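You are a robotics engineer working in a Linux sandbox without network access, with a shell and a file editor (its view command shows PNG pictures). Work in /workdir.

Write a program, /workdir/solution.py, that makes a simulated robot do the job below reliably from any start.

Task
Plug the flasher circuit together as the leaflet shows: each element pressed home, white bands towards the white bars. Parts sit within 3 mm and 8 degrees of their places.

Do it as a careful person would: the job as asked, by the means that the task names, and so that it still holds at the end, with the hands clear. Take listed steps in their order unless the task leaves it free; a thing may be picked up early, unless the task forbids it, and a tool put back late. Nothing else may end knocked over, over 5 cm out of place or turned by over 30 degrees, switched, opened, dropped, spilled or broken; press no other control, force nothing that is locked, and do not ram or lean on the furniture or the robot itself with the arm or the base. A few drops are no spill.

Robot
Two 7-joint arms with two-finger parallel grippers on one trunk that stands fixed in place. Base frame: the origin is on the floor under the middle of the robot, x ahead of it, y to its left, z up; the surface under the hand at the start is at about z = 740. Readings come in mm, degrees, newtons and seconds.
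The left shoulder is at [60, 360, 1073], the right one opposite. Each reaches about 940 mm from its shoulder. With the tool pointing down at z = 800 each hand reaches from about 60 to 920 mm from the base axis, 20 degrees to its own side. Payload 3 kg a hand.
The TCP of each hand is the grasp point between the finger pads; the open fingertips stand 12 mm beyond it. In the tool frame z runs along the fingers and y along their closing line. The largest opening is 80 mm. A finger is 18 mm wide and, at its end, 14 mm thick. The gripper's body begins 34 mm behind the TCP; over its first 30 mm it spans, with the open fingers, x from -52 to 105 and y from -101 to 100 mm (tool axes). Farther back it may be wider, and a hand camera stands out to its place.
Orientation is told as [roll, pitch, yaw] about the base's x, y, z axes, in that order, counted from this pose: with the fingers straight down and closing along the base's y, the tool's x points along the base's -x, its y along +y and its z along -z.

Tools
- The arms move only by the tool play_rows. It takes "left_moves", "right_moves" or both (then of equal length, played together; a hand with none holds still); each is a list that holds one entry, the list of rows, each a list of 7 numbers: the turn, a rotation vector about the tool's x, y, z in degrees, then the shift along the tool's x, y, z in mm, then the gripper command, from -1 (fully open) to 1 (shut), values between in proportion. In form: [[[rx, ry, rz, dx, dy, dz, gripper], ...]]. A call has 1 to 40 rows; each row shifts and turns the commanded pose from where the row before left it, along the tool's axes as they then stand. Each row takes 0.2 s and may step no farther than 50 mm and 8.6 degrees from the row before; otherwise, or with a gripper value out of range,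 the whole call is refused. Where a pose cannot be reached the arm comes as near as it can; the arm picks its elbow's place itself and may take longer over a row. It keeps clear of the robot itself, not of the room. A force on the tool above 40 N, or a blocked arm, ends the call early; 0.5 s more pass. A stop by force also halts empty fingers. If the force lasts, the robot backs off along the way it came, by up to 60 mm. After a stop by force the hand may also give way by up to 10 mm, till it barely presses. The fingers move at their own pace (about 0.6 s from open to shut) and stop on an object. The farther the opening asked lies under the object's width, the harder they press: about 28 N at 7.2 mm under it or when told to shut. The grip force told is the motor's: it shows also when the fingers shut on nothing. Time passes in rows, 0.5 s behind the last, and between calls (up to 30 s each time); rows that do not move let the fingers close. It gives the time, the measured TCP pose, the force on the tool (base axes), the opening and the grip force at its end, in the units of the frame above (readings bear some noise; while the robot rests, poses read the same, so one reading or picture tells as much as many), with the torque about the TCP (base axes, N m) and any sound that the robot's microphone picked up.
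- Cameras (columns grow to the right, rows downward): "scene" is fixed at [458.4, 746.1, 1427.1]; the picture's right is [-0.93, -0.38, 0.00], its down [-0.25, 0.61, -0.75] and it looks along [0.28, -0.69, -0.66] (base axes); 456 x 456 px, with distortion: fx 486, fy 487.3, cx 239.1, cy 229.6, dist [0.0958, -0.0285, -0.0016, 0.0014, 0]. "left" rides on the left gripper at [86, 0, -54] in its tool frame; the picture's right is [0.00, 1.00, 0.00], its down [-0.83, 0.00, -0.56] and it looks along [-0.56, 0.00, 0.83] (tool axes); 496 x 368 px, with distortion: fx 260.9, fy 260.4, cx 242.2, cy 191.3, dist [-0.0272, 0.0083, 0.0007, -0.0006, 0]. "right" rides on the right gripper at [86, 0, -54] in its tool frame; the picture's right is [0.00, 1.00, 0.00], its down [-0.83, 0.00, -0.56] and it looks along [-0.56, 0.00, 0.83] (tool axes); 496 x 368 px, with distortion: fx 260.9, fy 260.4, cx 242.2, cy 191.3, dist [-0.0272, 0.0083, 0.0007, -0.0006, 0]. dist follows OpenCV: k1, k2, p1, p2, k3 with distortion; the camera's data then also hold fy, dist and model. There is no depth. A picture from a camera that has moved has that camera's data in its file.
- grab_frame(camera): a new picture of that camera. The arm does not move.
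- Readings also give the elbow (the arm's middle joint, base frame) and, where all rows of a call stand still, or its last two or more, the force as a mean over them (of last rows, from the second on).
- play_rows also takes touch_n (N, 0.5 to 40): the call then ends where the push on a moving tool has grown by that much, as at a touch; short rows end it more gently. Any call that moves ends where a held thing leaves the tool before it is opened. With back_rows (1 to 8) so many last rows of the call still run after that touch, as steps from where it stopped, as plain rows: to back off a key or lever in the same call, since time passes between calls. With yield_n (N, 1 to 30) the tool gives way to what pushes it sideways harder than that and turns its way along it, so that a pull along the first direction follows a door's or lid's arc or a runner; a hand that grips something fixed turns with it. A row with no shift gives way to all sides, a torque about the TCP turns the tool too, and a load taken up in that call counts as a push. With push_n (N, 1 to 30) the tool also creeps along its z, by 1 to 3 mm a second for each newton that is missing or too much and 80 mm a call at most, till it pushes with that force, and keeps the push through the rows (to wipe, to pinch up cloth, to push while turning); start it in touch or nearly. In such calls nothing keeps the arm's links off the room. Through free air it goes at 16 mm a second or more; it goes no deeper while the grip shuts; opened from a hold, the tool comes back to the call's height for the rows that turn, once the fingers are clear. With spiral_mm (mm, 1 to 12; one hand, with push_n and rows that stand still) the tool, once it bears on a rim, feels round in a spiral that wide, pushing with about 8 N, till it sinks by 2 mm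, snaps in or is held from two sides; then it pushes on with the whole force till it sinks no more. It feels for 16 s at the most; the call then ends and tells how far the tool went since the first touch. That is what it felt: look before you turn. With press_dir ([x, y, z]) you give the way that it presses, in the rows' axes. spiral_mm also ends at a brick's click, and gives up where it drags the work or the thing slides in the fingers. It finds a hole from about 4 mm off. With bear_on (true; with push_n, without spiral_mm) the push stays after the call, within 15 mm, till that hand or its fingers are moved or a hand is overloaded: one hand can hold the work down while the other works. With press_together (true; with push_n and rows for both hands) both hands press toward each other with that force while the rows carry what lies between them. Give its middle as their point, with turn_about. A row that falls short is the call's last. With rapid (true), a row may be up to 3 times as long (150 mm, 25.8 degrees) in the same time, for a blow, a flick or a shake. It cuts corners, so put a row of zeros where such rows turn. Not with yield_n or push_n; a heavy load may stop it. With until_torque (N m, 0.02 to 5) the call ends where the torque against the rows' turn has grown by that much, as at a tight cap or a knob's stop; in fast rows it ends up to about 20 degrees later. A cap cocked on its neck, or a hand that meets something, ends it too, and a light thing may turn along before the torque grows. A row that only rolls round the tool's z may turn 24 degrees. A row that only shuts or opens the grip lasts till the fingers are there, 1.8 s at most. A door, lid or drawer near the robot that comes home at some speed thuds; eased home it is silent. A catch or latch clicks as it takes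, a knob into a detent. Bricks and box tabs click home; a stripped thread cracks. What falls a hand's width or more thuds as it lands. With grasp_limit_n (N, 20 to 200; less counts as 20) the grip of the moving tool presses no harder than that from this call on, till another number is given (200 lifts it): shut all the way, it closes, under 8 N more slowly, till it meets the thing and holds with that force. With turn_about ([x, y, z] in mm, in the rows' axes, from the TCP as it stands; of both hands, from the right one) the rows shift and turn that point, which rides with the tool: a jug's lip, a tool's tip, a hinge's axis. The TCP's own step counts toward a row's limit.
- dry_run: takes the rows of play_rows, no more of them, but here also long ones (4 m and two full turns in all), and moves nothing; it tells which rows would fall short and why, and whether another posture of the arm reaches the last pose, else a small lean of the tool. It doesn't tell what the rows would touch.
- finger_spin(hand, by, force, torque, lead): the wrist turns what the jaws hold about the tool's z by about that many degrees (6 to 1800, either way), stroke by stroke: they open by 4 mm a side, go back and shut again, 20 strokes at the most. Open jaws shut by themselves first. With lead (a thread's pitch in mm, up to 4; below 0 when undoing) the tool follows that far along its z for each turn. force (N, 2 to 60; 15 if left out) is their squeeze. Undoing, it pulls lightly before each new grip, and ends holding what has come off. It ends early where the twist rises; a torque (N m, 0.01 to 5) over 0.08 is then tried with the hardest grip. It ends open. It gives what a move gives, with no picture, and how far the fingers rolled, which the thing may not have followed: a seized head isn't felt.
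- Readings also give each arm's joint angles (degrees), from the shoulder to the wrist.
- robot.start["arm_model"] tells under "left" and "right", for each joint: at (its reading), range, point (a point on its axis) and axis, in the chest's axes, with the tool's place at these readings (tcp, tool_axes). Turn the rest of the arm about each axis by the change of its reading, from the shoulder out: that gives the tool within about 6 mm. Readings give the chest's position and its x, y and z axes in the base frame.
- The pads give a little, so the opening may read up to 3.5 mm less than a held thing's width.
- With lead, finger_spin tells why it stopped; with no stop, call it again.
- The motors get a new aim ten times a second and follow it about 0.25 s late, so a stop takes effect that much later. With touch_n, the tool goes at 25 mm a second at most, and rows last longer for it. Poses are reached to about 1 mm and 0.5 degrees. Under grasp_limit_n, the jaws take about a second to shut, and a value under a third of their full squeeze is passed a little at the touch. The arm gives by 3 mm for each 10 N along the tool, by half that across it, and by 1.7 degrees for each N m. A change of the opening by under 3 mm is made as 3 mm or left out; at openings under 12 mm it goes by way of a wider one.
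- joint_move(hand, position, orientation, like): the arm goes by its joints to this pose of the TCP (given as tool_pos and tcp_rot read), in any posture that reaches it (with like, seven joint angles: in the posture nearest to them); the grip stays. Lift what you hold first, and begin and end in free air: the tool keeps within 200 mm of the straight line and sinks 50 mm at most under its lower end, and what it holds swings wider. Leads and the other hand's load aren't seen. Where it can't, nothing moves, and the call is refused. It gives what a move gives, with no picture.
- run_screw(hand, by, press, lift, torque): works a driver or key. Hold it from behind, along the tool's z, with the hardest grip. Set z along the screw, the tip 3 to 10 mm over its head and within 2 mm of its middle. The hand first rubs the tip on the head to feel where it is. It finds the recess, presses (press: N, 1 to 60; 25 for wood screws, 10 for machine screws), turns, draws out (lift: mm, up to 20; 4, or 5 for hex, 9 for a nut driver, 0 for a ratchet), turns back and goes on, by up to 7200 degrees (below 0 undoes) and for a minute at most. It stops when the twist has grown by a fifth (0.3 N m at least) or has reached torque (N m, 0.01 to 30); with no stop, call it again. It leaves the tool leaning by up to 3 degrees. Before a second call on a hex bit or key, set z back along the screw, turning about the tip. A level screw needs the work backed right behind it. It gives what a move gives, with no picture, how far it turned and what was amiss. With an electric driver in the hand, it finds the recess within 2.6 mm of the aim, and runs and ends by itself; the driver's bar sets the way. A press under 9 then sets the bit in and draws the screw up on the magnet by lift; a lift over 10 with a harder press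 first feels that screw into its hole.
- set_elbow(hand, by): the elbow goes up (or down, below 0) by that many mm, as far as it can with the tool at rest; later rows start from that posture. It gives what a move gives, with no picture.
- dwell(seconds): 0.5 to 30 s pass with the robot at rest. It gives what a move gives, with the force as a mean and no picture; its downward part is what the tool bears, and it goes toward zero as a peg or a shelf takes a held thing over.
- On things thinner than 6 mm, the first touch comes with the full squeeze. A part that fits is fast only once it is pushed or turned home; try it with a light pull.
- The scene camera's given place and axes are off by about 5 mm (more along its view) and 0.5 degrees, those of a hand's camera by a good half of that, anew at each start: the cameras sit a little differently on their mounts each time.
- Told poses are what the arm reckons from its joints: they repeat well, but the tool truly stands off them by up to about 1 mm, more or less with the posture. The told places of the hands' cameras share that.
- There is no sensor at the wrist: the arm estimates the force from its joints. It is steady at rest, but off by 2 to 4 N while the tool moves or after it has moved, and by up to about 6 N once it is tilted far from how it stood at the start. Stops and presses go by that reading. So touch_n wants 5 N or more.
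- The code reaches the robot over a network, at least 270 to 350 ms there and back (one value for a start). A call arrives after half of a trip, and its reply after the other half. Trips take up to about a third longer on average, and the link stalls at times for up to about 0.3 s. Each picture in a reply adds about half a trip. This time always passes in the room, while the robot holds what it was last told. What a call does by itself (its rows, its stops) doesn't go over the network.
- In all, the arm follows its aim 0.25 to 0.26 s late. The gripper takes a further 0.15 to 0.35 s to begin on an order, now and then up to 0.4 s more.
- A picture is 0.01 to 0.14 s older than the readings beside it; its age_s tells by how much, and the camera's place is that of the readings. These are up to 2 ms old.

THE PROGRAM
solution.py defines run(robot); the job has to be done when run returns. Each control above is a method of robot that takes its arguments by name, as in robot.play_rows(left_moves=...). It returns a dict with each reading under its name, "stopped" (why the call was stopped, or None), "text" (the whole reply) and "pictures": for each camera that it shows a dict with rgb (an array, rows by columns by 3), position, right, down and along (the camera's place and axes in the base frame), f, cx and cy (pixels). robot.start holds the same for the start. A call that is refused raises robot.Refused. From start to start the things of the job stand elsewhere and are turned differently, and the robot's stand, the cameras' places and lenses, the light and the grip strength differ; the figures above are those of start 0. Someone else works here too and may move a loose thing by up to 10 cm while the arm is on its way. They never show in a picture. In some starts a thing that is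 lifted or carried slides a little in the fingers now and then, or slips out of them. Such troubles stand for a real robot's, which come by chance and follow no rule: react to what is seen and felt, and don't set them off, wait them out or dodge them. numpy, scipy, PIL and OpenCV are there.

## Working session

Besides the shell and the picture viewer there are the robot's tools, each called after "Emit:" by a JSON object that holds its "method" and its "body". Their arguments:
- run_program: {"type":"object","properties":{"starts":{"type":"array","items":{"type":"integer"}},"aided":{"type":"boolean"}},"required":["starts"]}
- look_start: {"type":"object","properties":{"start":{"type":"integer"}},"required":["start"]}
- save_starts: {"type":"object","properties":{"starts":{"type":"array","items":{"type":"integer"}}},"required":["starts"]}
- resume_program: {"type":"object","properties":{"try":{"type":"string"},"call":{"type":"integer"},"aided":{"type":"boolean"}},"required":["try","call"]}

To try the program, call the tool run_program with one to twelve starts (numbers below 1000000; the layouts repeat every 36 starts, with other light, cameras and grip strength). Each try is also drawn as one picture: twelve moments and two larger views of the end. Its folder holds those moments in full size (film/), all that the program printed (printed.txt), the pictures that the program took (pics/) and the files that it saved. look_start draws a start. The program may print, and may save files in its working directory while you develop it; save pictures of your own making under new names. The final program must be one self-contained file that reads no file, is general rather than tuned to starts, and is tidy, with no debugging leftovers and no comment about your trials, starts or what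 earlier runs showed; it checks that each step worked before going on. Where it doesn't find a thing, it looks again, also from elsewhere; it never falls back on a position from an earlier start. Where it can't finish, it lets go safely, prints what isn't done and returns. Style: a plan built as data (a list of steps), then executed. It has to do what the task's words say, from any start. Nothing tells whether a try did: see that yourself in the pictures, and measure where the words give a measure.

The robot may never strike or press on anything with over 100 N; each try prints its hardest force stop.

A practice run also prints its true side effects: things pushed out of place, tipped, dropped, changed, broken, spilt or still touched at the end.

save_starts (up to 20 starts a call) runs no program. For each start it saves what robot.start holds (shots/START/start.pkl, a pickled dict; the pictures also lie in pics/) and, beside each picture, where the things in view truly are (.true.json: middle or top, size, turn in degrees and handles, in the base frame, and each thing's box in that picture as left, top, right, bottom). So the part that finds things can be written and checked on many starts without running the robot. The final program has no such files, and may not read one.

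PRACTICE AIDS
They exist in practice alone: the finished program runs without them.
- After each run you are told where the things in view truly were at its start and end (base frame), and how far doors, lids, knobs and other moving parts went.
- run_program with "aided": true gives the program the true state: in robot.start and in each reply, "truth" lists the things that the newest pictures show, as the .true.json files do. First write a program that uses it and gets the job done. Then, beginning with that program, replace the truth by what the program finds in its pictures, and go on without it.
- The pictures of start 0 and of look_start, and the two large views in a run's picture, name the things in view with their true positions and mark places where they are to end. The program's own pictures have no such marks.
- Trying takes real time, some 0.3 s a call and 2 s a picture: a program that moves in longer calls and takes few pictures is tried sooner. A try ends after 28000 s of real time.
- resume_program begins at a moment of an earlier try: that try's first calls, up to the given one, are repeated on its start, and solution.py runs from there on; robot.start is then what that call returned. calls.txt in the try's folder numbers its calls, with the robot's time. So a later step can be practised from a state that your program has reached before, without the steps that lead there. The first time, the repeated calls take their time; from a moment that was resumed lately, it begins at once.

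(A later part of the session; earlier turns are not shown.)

Emit:
{"method": "run_program", "body": {"starts": [9,10,29], "aided": true}}

```text
start 9: the program ran to its end; ended at 417 s after 140 calls; force stops 1, the hardest at 40 N; side effects: none; picture: runs/034_start9/film.png
truly, at the start (base frame, mm): supply block middle [622.0, 191.0, 764.0], turned -3.0 degrees; fuse element middle [626.0, -275.0, 766.0], turned 90.0 degrees; key element middle [507.0, 119.0, 755.0], turned -144.0 degrees; diode element middle [594.0, -423.0, 749.0], turned 0.0 degrees; small resistor element middle [514.0, 22.0, 755.0], turned 162.0 degrees; small resistor element middle [680.0, -242.0, 755.0], turned 93.0 degrees; large resistor element middle [779.0, 80.0, 755.0], turned 135.0 degrees; large resistor element middle [638.0, -321.0, 755.0], turned -89.0 degrees; red lamp element middle [458.0, -385.0, 749.0], turned -59.0 degrees; green lamp element middle [626.0, 125.0, 768.0], turned -90.0 degrees; capacitor element middle [715.0, 200.0, 768.0], turned 89.0 degrees; capacitor element middle [753.0, -244.0, 755.0], turned 85.0 degrees; transistor element middle [787.0, -400.0, 755.0], turned -83.0 degrees; transistor element middle [792.0, -163.0, 755.0], turned 84.0 degrees; link plug middle [682.0, 236.0, 752.0], turned -81.0 degrees; link plug middle [428.0, -214.0, 746.0], turned 137.0 degrees
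truly, at the end (base frame, mm): supply block middle [619.0, 191.0, 764.0], turned -3.0 degrees; fuse element middle [626.0, -273.0, 766.0], turned 90.0 degrees; key element middle [505.0, 120.0, 755.0], turned -144.0 degrees; diode element middle [594.0, -423.0, 749.0], turned 0.0 degrees; small resistor element middle [512.0, 23.0, 755.0], turned 162.0 degrees; small resistor element middle [680.0, -240.0, 755.0], turned 94.0 degrees; large resistor element middle [777.0, 83.0, 755.0], turned 135.0 degrees; large resistor element middle [638.0, -320.0, 755.0], turned -89.0 degrees; red lamp element middle [458.0, -385.0, 749.0], turned -59.0 degrees; green lamp element middle [624.0, 127.0, 768.0], turned -90.0 degrees; capacitor element middle [694.0, 202.0, 770.0], turned 90.0 degrees; capacitor element middle [753.0, -241.0, 755.0], turned 85.0 degrees; transistor element middle [788.0, -397.0, 755.0], turned -83.0 degrees; transistor element middle [792.0, -161.0, 755.0], turned 84.0 degrees; link plug middle [448.0, -81.0, 746.0], turned -90.0 degrees; link plug middle [428.0, -214.0, 746.0], turned 137.0 degrees
=

start 10: the program ran to its end; ended at 296 s after 108 calls; force stops 1, the hardest at 40 N; side effects: none; picture: runs/034_start10/film.png
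truly, at the start (base frame, mm): supply block middle [702.0, 213.0, 760.0], turned -65.0 degrees; fuse element middle [708.0, -225.0, 766.0], turned -179.0 degrees; key element middle [522.0, -56.0, 755.0], turned -79.0 degrees; diode element middle [652.0, -272.0, 755.0], turned 6.0 degrees; small resistor element middle [480.0, 271.0, 752.0], turned -180.0 degrees; small resistor element middle [789.0, -147.0, 755.0], turned -146.0 degrees; large resistor element middle [793.0, 170.0, 765.0], turned -133.0 degrees; large resistor element middle [738.0, -360.0, 755.0], turned -107.0 degrees; red lamp element middle [583.0, -189.0, 755.0], turned -139.0 degrees; green lamp element middle [698.0, 147.0, 755.0], turned -5.0 degrees; capacitor element middle [598.0, 214.0, 755.0], turned 12.0 degrees; capacitor element middle [768.0, -225.0, 767.0], turned 0.0 degrees; transistor element middle [832.0, -348.0, 753.0], turned 0.0 degrees; transistor element middle [788.0, 117.0, 755.0], turned -99.0 degrees; link plug middle [806.0, 302.0, 752.0], turned -64.0 degrees; link plug middle [472.0, -155.0, 746.0], turned 179.0 degrees
truly, at the end (base frame, mm): supply block middle [701.0, 212.0, 759.0], turned -65.0 degrees; fuse element middle [680.0, -227.0, 766.0], turned 180.0 degrees; key element middle [521.0, -58.0, 755.0], turned -79.0 degrees; diode element middle [650.0, -274.0, 755.0], turned 6.0 degrees; small resistor element middle [479.0, 270.0, 752.0], turned -180.0 degrees; small resistor element middle [788.0, -149.0, 755.0], turned -146.0 degrees; large resistor element middle [792.0, 167.0, 765.0], turned -133.0 degrees; large resistor element middle [737.0, -363.0, 755.0], turned -107.0 degrees; red lamp element middle [581.0, -191.0, 755.0], turned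 -140.0 degrees; green lamp element middle [697.0, 144.0, 755.0], turned -5.0 degrees; capacitor element middle [598.0, 212.0, 755.0], turned 12.0 degrees; capacitor element middle [767.0, -227.0, 767.0], turned 0.0 degrees; transistor element middle [831.0, -350.0, 753.0], turned 0.0 degrees; transistor element middle [787.0, 114.0, 755.0], turned -100.0 degrees; link plug middle [805.0, 299.0, 752.0], turned -64.0 degrees; link plug middle [472.0, -155.0, 746.0], turned 179.0 degrees
=

start 29: the program ran to its end; ended at 276 s after 106 calls; force stops 0; side effects: none; picture: runs/034_start29/film.png
truly, at the start (base frame, mm): supply block middle [887.0, 283.0, 759.0], turned -107.0 degrees; fuse element middle [676.0, -175.0, 766.0], turned 90.0 degrees; key element middle [551.0, 252.0, 755.0], turned 34.0 degrees; diode element middle [831.0, -295.0, 755.0], turned -100.0 degrees; small resistor element middle [464.0, 10.0, 749.0], turned -25.0 degrees; small resistor element middle [781.0, -175.0, 765.0], turned -1.0 degrees; large resistor element middle [835.0, 182.0, 755.0], turned 97.0 degrees; large resistor element middle [740.0, -305.0, 755.0], turned -95.0 degrees; red lamp element middle [487.0, -233.0, 749.0], turned 13.0 degrees; green lamp element middle [676.0, 225.0, 768.0], turned -90.0 degrees; capacitor element middle [674.0, 266.0, 755.0], turned -150.0 degrees; capacitor element middle [833.0, 73.0, 755.0], turned -89.0 degrees; transistor element middle [690.0, -318.0, 754.0], turned -90.0 degrees; transistor element middle [794.0, 255.0, 755.0], turned -100.0 degrees; link plug middle [853.0, 338.0, 752.0], turned -7.0 degrees; link plug middle [543.0, -21.0, 750.0], turned 23.0 degrees
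truly, at the end (base frame, mm): supply block middle [887.0, 283.0, 759.0], turned -107.0 degrees; fuse element middle [674.0, -177.0, 766.0], turned 90.0 degrees; diode element middle [829.0, -297.0, 755.0], turned -100.0 degrees; small resistor element middle [750.0, -177.0, 765.0], turned 0.0 degrees; large resistor element middle [834.0, 180.0, 755.0], turned 98.0 degrees; large resistor element middle [738.0, -307.0, 755.0], turned -95.0 degrees; red lamp element middle [487.0, -233.0, 749.0], turned 13.0 degrees; green lamp element middle [675.0, 223.0, 768.0], turned -90.0 degrees; capacitor element middle [673.0, 264.0, 755.0], turned -150.0 degrees; capacitor element middle [832.0, 71.0, 755.0], turned -89.0 degrees; transistor element middle [688.0, -321.0, 754.0], turned -90.0 degrees; transistor element middle [793.0, 252.0, 755.0], turned -101.0 degrees; link plug middle [852.0, 336.0, 752.0], turned -7.0 degrees; folded club t-shirt middle [665.0, 487.0, 771.0], turned -89.0 degrees; orange club t-shirt middle [700.0, -471.0, 779.0], its own corners (two of the hem, then the upper outer ends) [[724.0, -512.0, 745.0], [687.0, -472.0, 745.0], [727.0, -360.0, 745.0], [732.0, -440.0, 745.0]], the middle of its top edge [719.0, -448.0, 811.0], 16% lying open; folded club t-shirt middle [673.0, 492.0, 750.0], turned -91.0 degrees
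=
```

```bash
cd /workdir; for s in 9 10 29; do echo == $s; grep "^ *[0-9.]* shove\|shove at\|truth\|play " runs/034_start$s/log.txt | sed 's/stopped: stopped in\(.*\)(.* hand): the force on the tool passed its limit.*heard/F40 \1/' | cut -c1-100 | awk '/shove at/{a=$0; next} /truth/{$1="";print a, $0; next} {print}' | sed 's/  */ /g'; done
```

```text
== 9
 134.0 shove capacitor [ 65.2 275.2 -0.3]
 225.0 play right stopped: stopped in row 3 (right hand): the force on the tool changed by as
 235.9 shove at [ 84.4 274.7 4.9] [0.8 1.8 0.2] [-16.3 -7.2 24.2] truth [('capac', [715.0, 200.0, 768.0], 90.0, 0)] rpy [-0.2, -0.2, -0.4]
 245.4 shove at [ 82. 275.1 9.9] [8.8 0.7 0.7] [-15.2 -6.7 23.7] truth [('capac', [715.0, 201.0, 767.0], 90.0, 0)] rpy [-0.3, -0.5, -0.3]
 254.8 shove at [ 80.8 275.2 12.1] [11.9 1.5 2.7] [-14.3 -5.7 22.9] truth [('capac', [714.0, 201.0, 767.0], 90.0, 1)] rpy [-0.2, -0.7, -0.3]
 264.3 shove at [ 78.4 275.9 12.9] [19.6 1.2 2.1] [-14.6 -4.3 25.4] truth [('capac', [712.0, 201.0, 767.0], 90.0, 1)] rpy [-0.3, -1.1, -0.2]
 273.7 shove at [ 75.9 275.4 14.1] [19.2 0.7 3.8] [-12.7 -4.9 24.2] truth [('capac', [709.0, 201.0, 767.0], 90.0, 1)] rpy [-0.4, -1.3, -0.2]
 283.1 shove at [ 72.7 275.9 14.5] [24.8 -0.4 3. ] [-13.5 -5.2 25.1] truth [('capac', [706.0, 201.0, 767.0], 90.0, 2)] rpy [-0.4, -1.4, -0.2]
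 292.6 shove at [ 69.2 276. 14.1] [20.7 1.3 6.1] [-13. -3.9 24.2] truth [('capac', [703.0, 201.0, 767.0], 90.0, 1)] rpy [-0.4, -1.3, -0.2]
 302.1 shove at [ 65.7 275.8 15.1] [23.8 0. 3.8] [-13.2 -4.1 24.2] truth [('capac', [699.0, 201.0, 767.0], 90.0, 2)] rpy [-0.6, -1.4, -0.2]
 311.5 shove at [ 62.1 276.2 15.3] [23.4 3.3 7.5] [-13.1 -3.7 23.8] truth [('capac', [695.0, 202.0, 767.0], 90.0, 2)] rpy [-0.5, -1.6, -0.2]
 320.9 shove at [ 58.1 276.7 18.7] [28.7 -2. -2.4] [-13.6 -3.3 24.5] truth [('capac', [692.0, 202.0, 767.0], 90.0, 2)] rpy [-0.2, -1.7, -0.1]
 330.3 shove at [ 55.5 275.6 17.6] [15.9 0.6 5.1] [-12.3 -2.5 22.8] truth [('capac', [689.0, 202.0, 767.0], 90.0, 1)] rpy [-0.4, -1.2, -0.2]
 339.8 shove at [ 48.7 274.9 21. ] [10.9 1.7 3.1] [-13.1 -3.9 24.7] truth [('capac', [687.0, 202.0, 767.0], 90.0, 0)] rpy [-0.1, -0.7, -0.3]
 349.2 shove at [ 46.3 276. 24.5] [17.1 -0.1 2.1] [-12.6 -3.2 24.1] truth [('capac', [685.0, 202.0, 767.0], 90.0, 2)] rpy [-0.2, -1.2, -0.3]
 358.7 shove at [ 44.6 276. 25.3] [24.4 3.5 2.1] [-12.8 -3.1 24.3] truth [('capac', [683.0, 202.0, 768.0], 90.0, 2)] rpy [-0.3, -1.5, -0.2]
 368.1 shove at [ 42. 277.6 26.8] [27.6 6.7 1.2] [-12.6 -2.9 24.2] truth [('capac', [682.0, 202.0, 768.0], 90.0, 6)] rpy [-0.3, -1.7, -0.1]
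 377.7 shove at [ 42.7 277.5 27.7] [29. -3. -0.7] [-13.8 -3.3 25.2] truth [('capac', [684.0, 202.0, 768.0], 90.0, 10)] rpy [-0.3, -1.7, -0.1]
 387.1 shove at [ 42.8 277.4 29.5] [28.5 -3.2 2.6] [-14.2 -3.4 25.4] truth [('capac', [686.0, 202.0, 769.0], 90.0, 17)] rpy [-0.2, -1.7, -0.1]
 396.2 play left F40 row 39 None [-0.8 2.2 2.1] [ 35.5 276.4 32.8]
 396.2 shove at [ 35.5 276.4 32.8] [-0.8 2.2 2.1] [ 0.6 -0.5 1.7] truth [('capac', [690.0, 202.0, 771.0], 90.0, 25)] rpy [-0.1, -0.8, -0.4]
 407.6 shove at [ 31. 276.4 32.8] [ 2.2 1.2 -0.9] [-12.7 -6.1 25.3] truth [('capac', [694.0, 202.0, 770.0], 90.0, 15)] rpy [-0.3, -1.0, -0.4]
== 10
 115.7 shove fuse [ 58.1 -200. 0. ]
 139.6 play left stopped: stopped in row 3 (left hand): the force on the tool changed by as m
 150.4 shove at [ 76.9 -199.8 4.7] [ 0.4 -0.1 1.7] [-11.5 9.3 25.6] truth [('fuse ', [708.0, -225.0, 766.0], -180.0, 0)] rpy [0.0, 0.1, 179.8]
 160.0 shove at [ 75.7 -200. 10.8] [ 7.8 -1.2 1.4] [-11.5 9. 26. ] truth [('fuse ', [708.0, -225.0, 766.0], -180.0, 0)] rpy [0.0, 0.5, 179.8]
 169.6 shove at [ 74.1 -200. 12.7] [13.8 -0.2 4.3] [-10.6 7.8 25.8] truth [('fuse ', [706.0, -225.0, 766.0], 180.0, 1)] rpy [-0.1, 0.8, 179.8]
 179.0 shove at [ 71.7 -200. 13.9] [18.7 -1.5 2.2] [-10.1 6.9 25. ] truth [('fuse ', [704.0, -225.0, 766.0], 180.0, 1)] rpy [0.0, 1.1, 179.8]
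 188.6 shove at [ 68.9 -200. 14.2] [24.7 -1.8 -0.2] [-10.6 7.2 25.5] truth [('fuse ', [701.0, -226.0, 766.0], 180.0, 1)] rpy [0.0, 1.2, 179.8]
 198.1 shove at [ 65.7 -200.5 14.7] [20.7 0.2 5.6] [-10.8 6.8 25.2] truth [('fuse ', [698.0, -226.0, 766.0], 180.0, 1)] rpy [0.0, 1.3, 179.8]
 207.6 shove at [ 62.6 -200.7 15.1] [21. 1.3 8.2] [-10.7 6.2 24.9] truth [('fuse ', [695.0, -226.0, 766.0], 180.0, 2)] rpy [-0.1, 1.5, 179.7]
 217.1 shove at [ 58.9 -200.6 15.3] [21.9 -0.1 7. ] [-10.9 5.7 24.6] truth [('fuse ', [692.0, -226.0, 766.0], 180.0, 2)] rpy [-0.2, 1.5, 179.7]
 226.6 shove at [ 55.4 -200. 15.6] [26.7 1.6 5.1] [-12.1 6.1 25.9] truth [('fuse ', [688.0, -226.0, 766.0], 180.0, 2)] rpy [0.0, 1.7, 179.8]
 236.1 shove at [ 52.3 -200.4 14.2] [23.1 -2.7 1.1] [-11.9 5.9 25.5] truth [('fuse ', [685.0, -226.0, 766.0], -180.0, 1)] rpy [-0.1, 1.2, 179.8]
 245.6 shove at [ 50.2 -199.6 16.1] [12.8 1.3 4.9] [-11.1 4.8 24.9] truth [('fuse ', [683.0, -226.0, 766.0], -180.0, 1)] rpy [-0.1, 0.9, 179.8]
 255.1 shove at [ 41.9 -199.8 20.4] [ 2.1 -0.5 7.9] [-11.1 5. 25.6] truth [('fuse ', [681.0, -226.0, 765.0], 180.0, 0)] rpy [0.1, 0.4, 179.9]
 264.6 shove at [ 40.5 -200.3 21.6] [16.5 1.4 -2.9] [-11.4 4.6 25.4] truth [('fuse ', [680.0, -227.0, 766.0], 180.0, 1)] rpy [-0.2, 0.6, 179.8]
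 272.1 play right F40 row 30 None [0.3 1.1 0.9] [ 33.2 -199.1 25.5]
 272.1 shove at [ 33.2 -199.1 25.5] [0.3 1.1 0.9] [-1.1 1.2 5. ] truth [('fuse ', [679.0, -227.0, 766.0], 180.0, 0)] rpy [0.0, 0.1, 179.9]
 284.3 shove at [ 29.9 -199.9 29.3] [0.9 0.1 0.7] [-14.5 8.4 26.1] truth [('fuse ', [680.0, -227.0, 766.0], 180.0, 0)] rpy [-0.1, 0.1, 179.8]
== 29
 111.8 shove yellow resistor [ 81.2 -199.7 -0.2]
 144.9 shove at [ 100.1 -199.5 5.5] [ 1. -0.4 -2.2] [-14.4 7.8 24.9] truth [('small', [781.0, -175.0, 765.0], 0.0, 0)] rpy [0.1, 0.1, 0.0]
 154.3 shove at [ 98.6 -200.5 10.1] [ 9.9 0.2 -1.6] [-13.2 6.9 24.5] truth [('small', [781.0, -175.0, 765.0], 0.0, 0)] rpy [0.1, -0.2, 0.0]
 163.6 shove at [ 97. -200. 12.5] [17.3 0.2 0.2] [-13.4 6.7 25.3] truth [('small', [779.0, -176.0, 765.0], 0.0, 1)] rpy [0.2, -0.7, -0.1]
 172.9 shove at [ 94.5 -201.2 13. ] [25.1 -2.4 -1.6] [-12.9 5.9 25. ] truth [('small', [777.0, -176.0, 765.0], 0.0, 1)] rpy [0.3, -0.9, -0.1]
 182.2 shove at [ 91.8 -200.5 14.1] [21. -2.2 1.1] [-12. 5.1 23.8] truth [('small', [774.0, -176.0, 765.0], 0.0, 1)] rpy [0.2, -1.0, -0.1]
 191.5 shove at [ 88.5 -200.5 15.2] [26.7 -1.3 -0.2] [-12. 4.7 23.9] truth [('small', [771.0, -176.0, 765.0], 0.0, 1)] rpy [0.3, -1.1, -0.1]
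 200.9 shove at [ 85.2 -200.7 15.3] [30.5 -2. -3.1] [-13.2 5. 25.1] truth [('small', [768.0, -176.0, 765.0], 0.0, 2)] rpy [0.4, -1.4, -0.1]
 210.4 shove at [ 82.4 -200.4 14.1] [20.7 -3.5 -0.7] [-11.5 3.3 22.9] truth [('small', [765.0, -176.0, 765.0], 0.0, 1)] rpy [0.2, -0.9, -0.1]
 219.7 shove at [ 79.7 -200.4 14.6] [20.9 0.3 5. ] [-11.5 2.7 22.9] truth [('small', [762.0, -176.0, 765.0], 0.0, 1)] rpy [0.3, -1.0, -0.1]
 229.0 shove at [ 76.4 -200.5 18.3] [24.9 0.3 1.6] [-12.6 3.4 24.3] truth [('small', [759.0, -177.0, 765.0], 0.0, 2)] rpy [0.2, -1.2, -0.1]
 238.3 shove at [ 73.6 -200.9 18.4] [27. -3.4 0.7] [-12. 2.6 23.4] truth [('small', [756.0, -177.0, 765.0], 0.0, 2)] rpy [0.2, -1.4, -0.2]
 247.7 shove at [ 70.8 -200.3 17.3] [21.6 -2.1 -2.7] [-11.8 2.2 23.1] truth [('small', [753.0, -177.0, 765.0], 0.0, 1)] rpy [0.2, -0.9, -0.1]
 257.0 shove at [ 68.9 -200.2 19.5] [13.7 0.3 0.7] [-12.4 2.6 23.8] truth [('small', [751.0, -177.0, 765.0], 0.0, 1)] rpy [0.2, -0.6, -0.1]
 266.3 shove at [ 61.4 -200.5 20.9] [ 4.3 -0.3 1. ] [-12.8 2.2 24.6] truth [('small', [751.0, -177.0, 765.0], 0.0, 1)] rpy [0.1, -0.1, -0.1]
```

```bash
cd /workdir && cp -r src src_034_tip && cp src_033/* src/ && ls src && wc -l src/* && cat src/10_base.py src/15_kit.py
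```

```text
10_base.py
15_kit.py
20_board.py
30_sight.py
40_plan.py
50_arms.py
60_job.py
   274 src/10_base.py
   107 src/15_kit.py
   101 src/20_board.py
   407 src/30_sight.py
   362 src/40_plan.py
   133 src/50_arms.py
   560 src/60_job.py
  1944 total
"""Plugs the flasher circuit together in the leaflet's order.

The hand cameras are calibrated on the board's sockets, every element is found by fitting its
shape to several pictures, and a small planner chooses how to bring it upright into the hand
that reaches its place: directly, from hand to hand, or by way of the free table.
Lengths are in mm; poses are 4 x 4 matrices in the base frame.
"""
from dataclasses import dataclass, replace
from functools import cache
from itertools import product

import cv2
import numpy as np
from scipy.optimize import least_squares
from scipy.spatial.transform import Rotation

# ---------------------------------------------------------------- poses

X, Y, Z = np.eye(3)
DOWN = np.diag([-1.0, 1.0, -1.0])


class Trouble(Exception):
    """A step did not go as it should."""


def pose(rot=None, at=(0, 0, 0)):
    out = np.eye(4)
    if rot is not None:
        out[:3, :3] = rot
    out[:3, 3] = at
    return out


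def shift(*at):
    return pose(None, np.ravel(at))


def turn(axis, degrees):
    return pose(Rotation.from_rotvec(np.asarray(axis) * degrees, degrees=True).as_matrix())


def nudge(step):
    """The pose for a shift (mm) and a rotation vector (degrees)."""
    return pose(cv2.Rodrigues(np.radians(step[3:6]))[0], step[:3])


def difference(a, b):
    """The step, in a's axes, that leads from pose a to pose b."""
    d = inv(a) @ b
    return np.r_[d[:3, 3], Rotation.from_matrix(d[:3, :3]).as_rotvec(degrees=True)]


def within(a, b, mm, degrees):
    """Are these poses no farther apart than that?"""
    step = difference(a, b)
    return norm(step[:3]) < mm and norm(step[3:]) < degrees


def inv(T):
    return np.linalg.inv(T)


def apply(T, points):
    return points @ T[..., :3, :3].swapaxes(-1, -2) + (T[..., None, :3, 3] if T.ndim > 2 else T[:3, 3])


def unit(v):
    return v / (np.linalg.norm(v, axis=-1, keepdims=True) + 1e-12)


def tool_pose(at, rpy):
    return pose(Rotation.from_euler("xyz", rpy, degrees=True).as_matrix() @ DOWN, at)


def norm(v):
    return np.linalg.norm(v, axis=-1)


# ---------------------------------------------------------------- boxes
# A box is the 4 x 4 matrix that maps the cube from -1 to 1 onto it.

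CORNERS = np.array([[i, j, k] for i in (-1, 1) for j in (-1, 1) for k in (-1, 1)], float)


def box(*spans):
    """The box with these (from, to) spans in x, y and z; one number spans both ways."""
    spans = np.array([(-s, s) if np.isscalar(s) else s for s in spans], float)
    return pose(np.diag(np.ptp(spans, axis=1) / 2), spans.mean(1))


def lowest(poses, shape):
    """The height of the lowest corner of the shape (some boxes) in these poses."""
    return apply(poses, apply(shape, CORNERS).reshape(-1, 3))[..., 2].min(-1)


def gaps(a, b):
    """How far boxes a and b (broadcast against each other) are apart at least; below 0 they overlap."""
    a, b = np.broadcast_arrays(a, b)
    sides_a, sides_b = a[..., :3, :3].swapaxes(-1, -2), b[..., :3, :3].swapaxes(-1, -2)
    both = np.concatenate([sides_a, sides_b], -2)
    crossed = np.cross(sides_a[..., :, None, :], sides_b[..., None, :, :]).reshape(*a.shape[:-2], 9, 3)
    axes = unit(np.concatenate([both, crossed + 1e-6 * sides_a[..., [0] * 9, :]], -2))
    apart = abs(axes @ (a[..., :3, 3:] - b[..., :3, 3:]))[..., 0]
    return (apart - abs(axes @ both.swapaxes(-1, -2)).sum(-1)).max(-1)


def clearance(poses, shape, obstacles, enough=10.0):
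    """How far the shape (some boxes) stays from the obstacles in each of these poses, up to enough."""
    moved, out = poses[:, None] @ shape, np.full(len(poses), enough)
    if not moved.size:
        return out
    middle, reach = moved[..., :3, 3], abs(moved[..., :3, :3]).sum(-1)
    low, high = middle - reach - enough, middle + reach + enough
    least, most = low.min((0, 1)), high.max((0, 1))
    for obstacle in obstacles:
        centre, size = obstacle[:3, 3], abs(obstacle[:3, :3]).sum(-1)
        if (least < centre + size).all() and (most > centre - size).all():
            n, m = np.nonzero(((low < centre + size) & (high > centre - size)).all(-1))
            np.minimum.at(out, n, gaps(moved[n, m], obstacle))
    return out


def cast(origin, rays, boxes):
    """For each ray the distance to the first box that it meets, and that box's index (-1: none)."""
    depth, index = np.full(rays.shape[:-1], 1e4, np.float32), np.full(rays.shape[:-1], -1)
    flat = np.moveaxis(rays, -1, 0).astype(np.float32)
    for k, back in enumerate(inv(boxes).astype(np.float32)):
        near, far = np.float32(0), depth
        for start, row in zip(apply(back, np.float32(origin)), back[:3, :3]):
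            pace = 1 / (np.tensordot(row, flat, 1) + np.float32(1e-12))
            near, far = np.maximum(near, -start * pace - abs(pace)), np.minimum(far, -start * pace + abs(pace))
        hit = near < far
        depth[hit], index[hit] = near[hit], k
    return depth, index


# ---------------------------------------------------------------- the arms' kinematics

class Chain:
    """An arm's joints, from the model that the robot gives. Works on many postures at once."""

    def __init__(self, start, side):
        model = start["arm_model"][side]
        chest = pose(np.array(start["chest axes"]).T, start["chest position"])
        self.zero = np.radians(model["at"])
        self.low, self.high = np.radians(model["range"]).T
        self.axes = unit(np.array(model["axis"]) @ chest[:3, :3].T)
        self.points = apply(chest, np.array(model["point"]))
        self.tool = chest @ pose(Rotation.from_matrix(np.array(model["tool_axes"]).T).as_matrix(), model["tcp"])
        self.cross = np.array([np.cross(np.eye(3), a) for a in self.axes])
        self.sense = np.sign(self.axes[0, 2])

    def forward(self, q):
        """Tool poses, joint axes and joint places."""
        rot, at, axes, points = np.tile(np.eye(3), (len(q), 1, 1)), np.zeros((len(q), 3)), [], []
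        for j, K in enumerate(self.cross):
            angle = (q[:, j] - self.zero[j])[:, None, None]
            points.append(rot @ self.points[j] + at)
            axes.append(rot @ self.axes[j])
            rot = rot @ (np.eye(3) + np.sin(angle) * K + (1 - np.cos(angle)) * (K @ K))
            at = points[-1] - rot @ self.points[j]
        T = np.tile(np.eye(4), (len(q), 1, 1))
        T[:, :3, :3], T[:, :3, 3] = rot, at
        return T @ self.tool, np.stack(axes, 1), np.stack(points, 1)

    def follow(self, q, goals, rounds=8, ease=0.0):
        """Goes from postures q to the goals by least joint motion; ease relaxes the elbow too."""
        low, high = self.low + np.radians([4, 4, 4, 27, 4, 6, 4]), self.high - np.radians([4, 4, 4, 16, 4, 4, 4])
        for k in range(rounds + 1):
            T, axes, points = self.forward(q)
            spin = Rotation.from_matrix(goals[:, :3, :3] @ T[:, :3, :3].swapaxes(1, 2)).as_rotvec()
            error = np.c_[(goals[:, :3, 3] - T[:, :3, 3]) / 300, spin]
            if k == rounds:
                return q, norm(error) < 0.002
            J = np.concatenate([np.cross(axes, T[:, None, :3, 3] - points) / 300, axes], 2)
            pull = np.zeros_like(q)
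            if k < rounds - 6:
                edge = np.clip(low + 0.35 - q, 0, None) - np.clip(q - high + 0.35, 0, None)
                pull = ease * (2 * edge * [1, 1, 1, 0, 1, 1, 1] - q * [0, 0, 0.6, 0, 0.1, 0, 0])
            want = error - np.einsum("nji,nj->ni", J, pull)
            gain = np.linalg.solve(J.swapaxes(1, 2) @ J + 1e-4 * np.eye(6), want[..., None])
            step = (J @ gain)[..., 0] + pull
            step /= np.maximum(1, abs(step).max(1, keepdims=True) / 0.35)
            q = np.clip(q + step, low, high)

    def solve(self, goals):
        """An easy posture for each goal, and its strain (inf where it is out of reach)."""
        goals = np.asarray(goals).reshape(-1, 4, 4)
        if not len(goals):
            return np.zeros((0, 7)), np.zeros(0)
        out = goals[:, :3, 3] - 150 * goals[:, :3, 2] - self.points[0]
        q = np.tile(np.radians([0.0, 25, 0, 110, 0, 55, 0]), (len(goals), 1))
        q[:, 0] = self.sense * np.arctan2(out[:, 1], out[:, 0])
        rest = self.forward(q)[0][:, :3, :3].swapaxes(1, 2) @ goals[:, :3, :3]
        q[:, 6] = np.arctan2(rest[:, 1, 0] - rest[:, 0, 1], rest[:, 0, 0] + rest[:, 1, 1])
        q[:, 6] *= np.sign(self.axes[6] @ self.tool[:3, 2])
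        middle = (self.low[6] + self.high[6]) / 2
        q[:, 6] = (q[:, 6] - middle + np.pi) % (2 * np.pi) - np.pi + middle
        other = q.copy()
        other[:, 6] -= 2 * np.pi * np.sign(q[:, 6] - middle)
        q, reached = self.follow(np.clip(np.r_[q, other], self.low, self.high), np.r_[goals, goals], 30, 0.5)
        strain = np.where(reached, self.strain(q), np.inf).reshape(2, -1)
        best = strain.argmin(0) * len(goals) + np.arange(len(goals))
        return q[best], strain.ravel()[best]

    def overreach(self, tools):
        """By about how much the arm is too short for these tool poses, whatever its last joint's range."""
        upper, lower = norm(np.diff(self.points[[0, 3, 5]], axis=0))
        behind = (self.tool[:3, 3] - self.points[5]) @ self.tool[:3, 2]
        beside = norm(np.cross(self.tool[:3, 3] - self.points[5], self.tool[:3, 2]))
        out = tools[:, :3, 3] - behind * tools[:, :3, 2] - self.points[0]
        return np.hypot((out * tools[:, :3, 2]).sum(1), norm(np.cross(out, tools[:, :3, 2])) - beside) - (upper + lower - 4)

    def balls(self, q):
        """Balls (middles and radii) that fill the arm from the elbow to the flange."""
        T, _, points = self.forward(q)
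        forearm = [points[:, 3] + share * (points[:, 5] - points[:, 3]) for share in (0, 0.25, 0.5, 0.75, 1)]
        wrist = [T[:, :3, 3] - back * T[:, :3, 2] for back in (215, 170, 125)]
        return np.stack(forearm + wrist, 1), np.array([80, 70, 70, 75, 65, 58, 58, 55])

    def room(self, q, obstacles):
        """How far the arm stays from these boxes in each posture."""
        middles, radii = self.balls(q)
        half = norm(obstacles[:, :3, :3].swapaxes(1, 2))
        local = apply(inv(obstacles), middles.reshape(-1, 3)) * half[:, None]
        return (norm(np.maximum(abs(local) - half[:, None], 0)).min(0).reshape(middles.shape[:2]) - radii).min(1)

    def strain(self, q):
        room = np.degrees(np.minimum(q - self.low - np.radians([0, 0, 0, 24, 0, 0, 0]), self.high - q))
        return (np.clip(1 - room / 30, 0, None) ** 2).sum(1) + 0.1 * q[:, 2] ** 2


# ---------------------------------------------------------------- pictures

MOUNT = pose(np.array([[0, 1, 0], [-0.8276, 0, -0.5613], [-0.5613, 0, 0.8276]]).T, (86, 0, -54))


class View:
    """A picture, freed of distortion, with the camera's pose as told and as calibrated."""

    def __init__(self, picture):
        self.focal = np.array([picture["f"], picture.get("fy", picture["f"])], float)
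        self.centre = np.array([picture["cx"], picture["cy"]], float)
        self.size = np.array(np.shape(picture["rgb"])[1::-1])
        K = np.r_[np.c_[np.diag(self.focal), self.centre], [Z]]
        maps = cv2.initUndistortRectifyMap(K, np.array(picture.get("dist", np.zeros(5)), float), None, K,
                                           tuple(map(int, self.size)), cv2.CV_32FC1)
        self.rgb = cv2.remap(np.ascontiguousarray(picture["rgb"], np.uint8), *maps, cv2.INTER_CUBIC,
                             borderMode=cv2.BORDER_REPLICATE)
        self.camera = pose(np.array([picture[k] for k in ("right", "down", "along")]).T, picture["position"])
        self.tool = None
        self.hands = np.zeros((0, 4, 4))

    def project(self, points, camera=None):
        camera = self.camera if camera is None else camera
        local = (points - camera[:3, 3]) @ camera[:3, :3]
        return local[..., :2] / np.maximum(local[..., 2:], 1.0) * self.focal + self.centre

    def rays(self, pixels):
        flat = (pixels - self.centre) / self.focal
        return unit(flat @ self.camera[:3, :2].T + self.camera[:3, 2])

    def inside(self, pixels, border=2):
        return ((pixels >= border) & (pixels <= self.size - 1 - border)).all(-1)


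def sample(image, pixels, mode=cv2.INTER_LINEAR):
    """The image's values at pixel places of any shape."""
    flat = pixels.reshape(-1, 2).astype(np.float32)
    count = len(flat)
    flat = np.r_[flat, np.zeros((-count % 512, 2), np.float32)].reshape(-1, 512, 2)
    values = cv2.remap(image, flat, None, mode, borderMode=cv2.BORDER_REPLICATE)
    return values.reshape(-1, *image.shape[2:])[:count].reshape(pixels.shape[:-1] + image.shape[2:])


# ---------------------------------------------------------------- the gripper

SIDES = ("left", "right")
OTHER = dict(zip(SIDES, SIDES[::-1]))
OUTWARD = dict(zip(SIDES, (1, -1)))
STROKE = 60.0
FORK = 26.0  # An opening that passes either side of a rail and of an element's pins.
FINGER = np.array([box(9, (0, 15), (-10, 12)), box(10, (0, 19), (-22, -10)), box(11, (0, 26), (-36, -22))])
PALM = np.array([box(21, 104, (-60, -33)), box(32, 104, (-100, -60)), box((-55, -28), 19, (-84, -42)),
                 box((20, 80), 13, (-100, -60)), shift(90, 0, -66) @ turn(Y, -31) @ box(14, 14, 19)])


def fingers(gap):
    """Both fingers in the tool's frame, for one opening or several."""
    one = FINGER + np.multiply.outer(gap, np.outer([0, 0.5, 0, 0], [0, 0, 0, 1]))[..., None, :, :]
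    return np.concatenate([one, np.diag([-1.0, -1, 1, 1]) @ one], -3)


def gripper(gap, stroke=0.0):
    """The whole hand, or the room that it needs to come so far along its fingers."""
    both = fingers(gap)
    boxes = np.concatenate([both, np.broadcast_to(PALM, (*both.shape[:-3], *PALM.shape))], -3)
    boxes[..., :-1, 2, 2] += stroke / 2
    boxes[..., :-1, 2, 3] -= stroke / 2
    return boxes


def bite(gap):
    """The room that the hand needs to come round a thing and to shut on it."""
    boxes = gripper(gap, STROKE)
    for tip, sign in ((0, 1), (len(FINGER), -1)):
        boxes[..., tip, 1, 1] += sign * gap / 4
        boxes[..., tip, 1, 3] -= sign * gap / 4
    return boxes


# ---------------------------------------------------------------- the kit

PIN = 13.0


@dataclass(frozen=True, eq=False)
class Kind:
    """An element's looks. Its frame lies in the body's middle: x towards the band, z away from the pins."""
    name: str
    colour: tuple
    cap: tuple = (0, 0, 0)
    banded: bool = False
    size: tuple = (36, 18, 18)
    pins: tuple = (-9.5, 9.5)

    @property
    def half(self):
        return np.array(self.size) / 2

    @property
    def body(self):
        return box(*self.half)

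    @property
    def boxes(self):
        top = self.half[2]
        cap = [box(self.cap[0] / 2, self.cap[1] / 2, (top, top + self.cap[2]))] if self.cap[2] else []
        return np.array([self.body, box(11.5, 2, (-top - PIN, -top))] + cap)


LINK = Kind("link", (230, 228, 223), (20, 2, 0), size=(31, 12, 18))
YELLOW = Kind("yellow resistor", (240, 199, 76), (20, 4, 4))
ORANGE = Kind("orange resistor", (238, 142, 66), (20, 4, 4))
CAPACITOR = Kind("capacitor", (74, 117, 203), (18, 7, 9))
TRANSISTOR = Kind("transistor", (65, 65, 64), (8, 8, 7), True, pins=(-9.5, 0, 9.5))
RED = Kind("red lamp", (205, 72, 64), (8, 8, 10), True)
GREEN = Kind("green lamp", (86, 180, 105), (8, 8, 10), True)
KEY = Kind("key", (72, 157, 153), (11, 11, 7))
FUSE = Kind("fuse", (168, 174, 176), (20, 5, 5))
SUPPLY = Kind("supply", (113, 80, 146), banded=True, size=(54, 28, 20))
DIODE = Kind("diode", (137, 95, 69), (20, 4, 4), True)

# The leaflet's steps: what goes where on the board (x ahead, y to the left), and which way its band points.
LEAFLET = [
    (LINK, 80, -45, 90), (LINK, -78, -45, 90),
    (YELLOW, 48, 25, 0), (YELLOW, 48, -115, 0),
    (ORANGE, 48, -22, 0), (ORANGE, 48, -68, 0),
    (CAPACITOR, -22, -10, 90), (CAPACITOR, -22, -80, 90),
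    (TRANSISTOR, -54, 25, 0), (TRANSISTOR, -54, -115, 0),
    (RED, 2, 25, 0), (GREEN, 2, -115, 0),
    (KEY, 78, 70, 90), (FUSE, 48, 112, 0),
    (SUPPLY, -14, 112, 0), (DIODE, -78, 70, 90),
]
KINDS = list(dict.fromkeys(kind for kind, *_ in LEAFLET))
SOCKETS = np.array([apply(shift(x, y, 0) @ turn(Z, yaw), pin * X) for kind, x, y, yaw in LEAFLET for pin in kind.pins])

# What stands round the board, in the board's frame (its origin is the middle of its top).
BOARD_TOP, TABLE, MAT, RAIL_TOP = 770.0, -30.0, -24.0, -10.0
RAILS, RAIL_ENDS = (-275, -200, 200, 275), (-126.5, 153.5)
SURROUNDINGS = [
    ("table", box((-430, 700), 1200, (-130, TABLE))),
    ("mat", box((-150, 170), 340, (-130, MAT))),
    ("board", box(98, 140, (-130, 0))),
    *[("rail", box(RAIL_ENDS, (y + d - 3, y + d + 3), (-60, RAIL_TOP))) for y in RAILS for d in (-5.5, 5.5)],
    ("leaflet", shift(182, 0, TABLE) @ turn(Y, 25) @ box((0, 10), 209, (0, 325))),
    ("leaflet", box((215, 330), 209, (TABLE, 30))),
    ("cloth", box((-150, 95), (368, 700), (TABLE, -2))),
    ("tray", box((-152, 133), (-620, -371), (TABLE, 42))),
]
```

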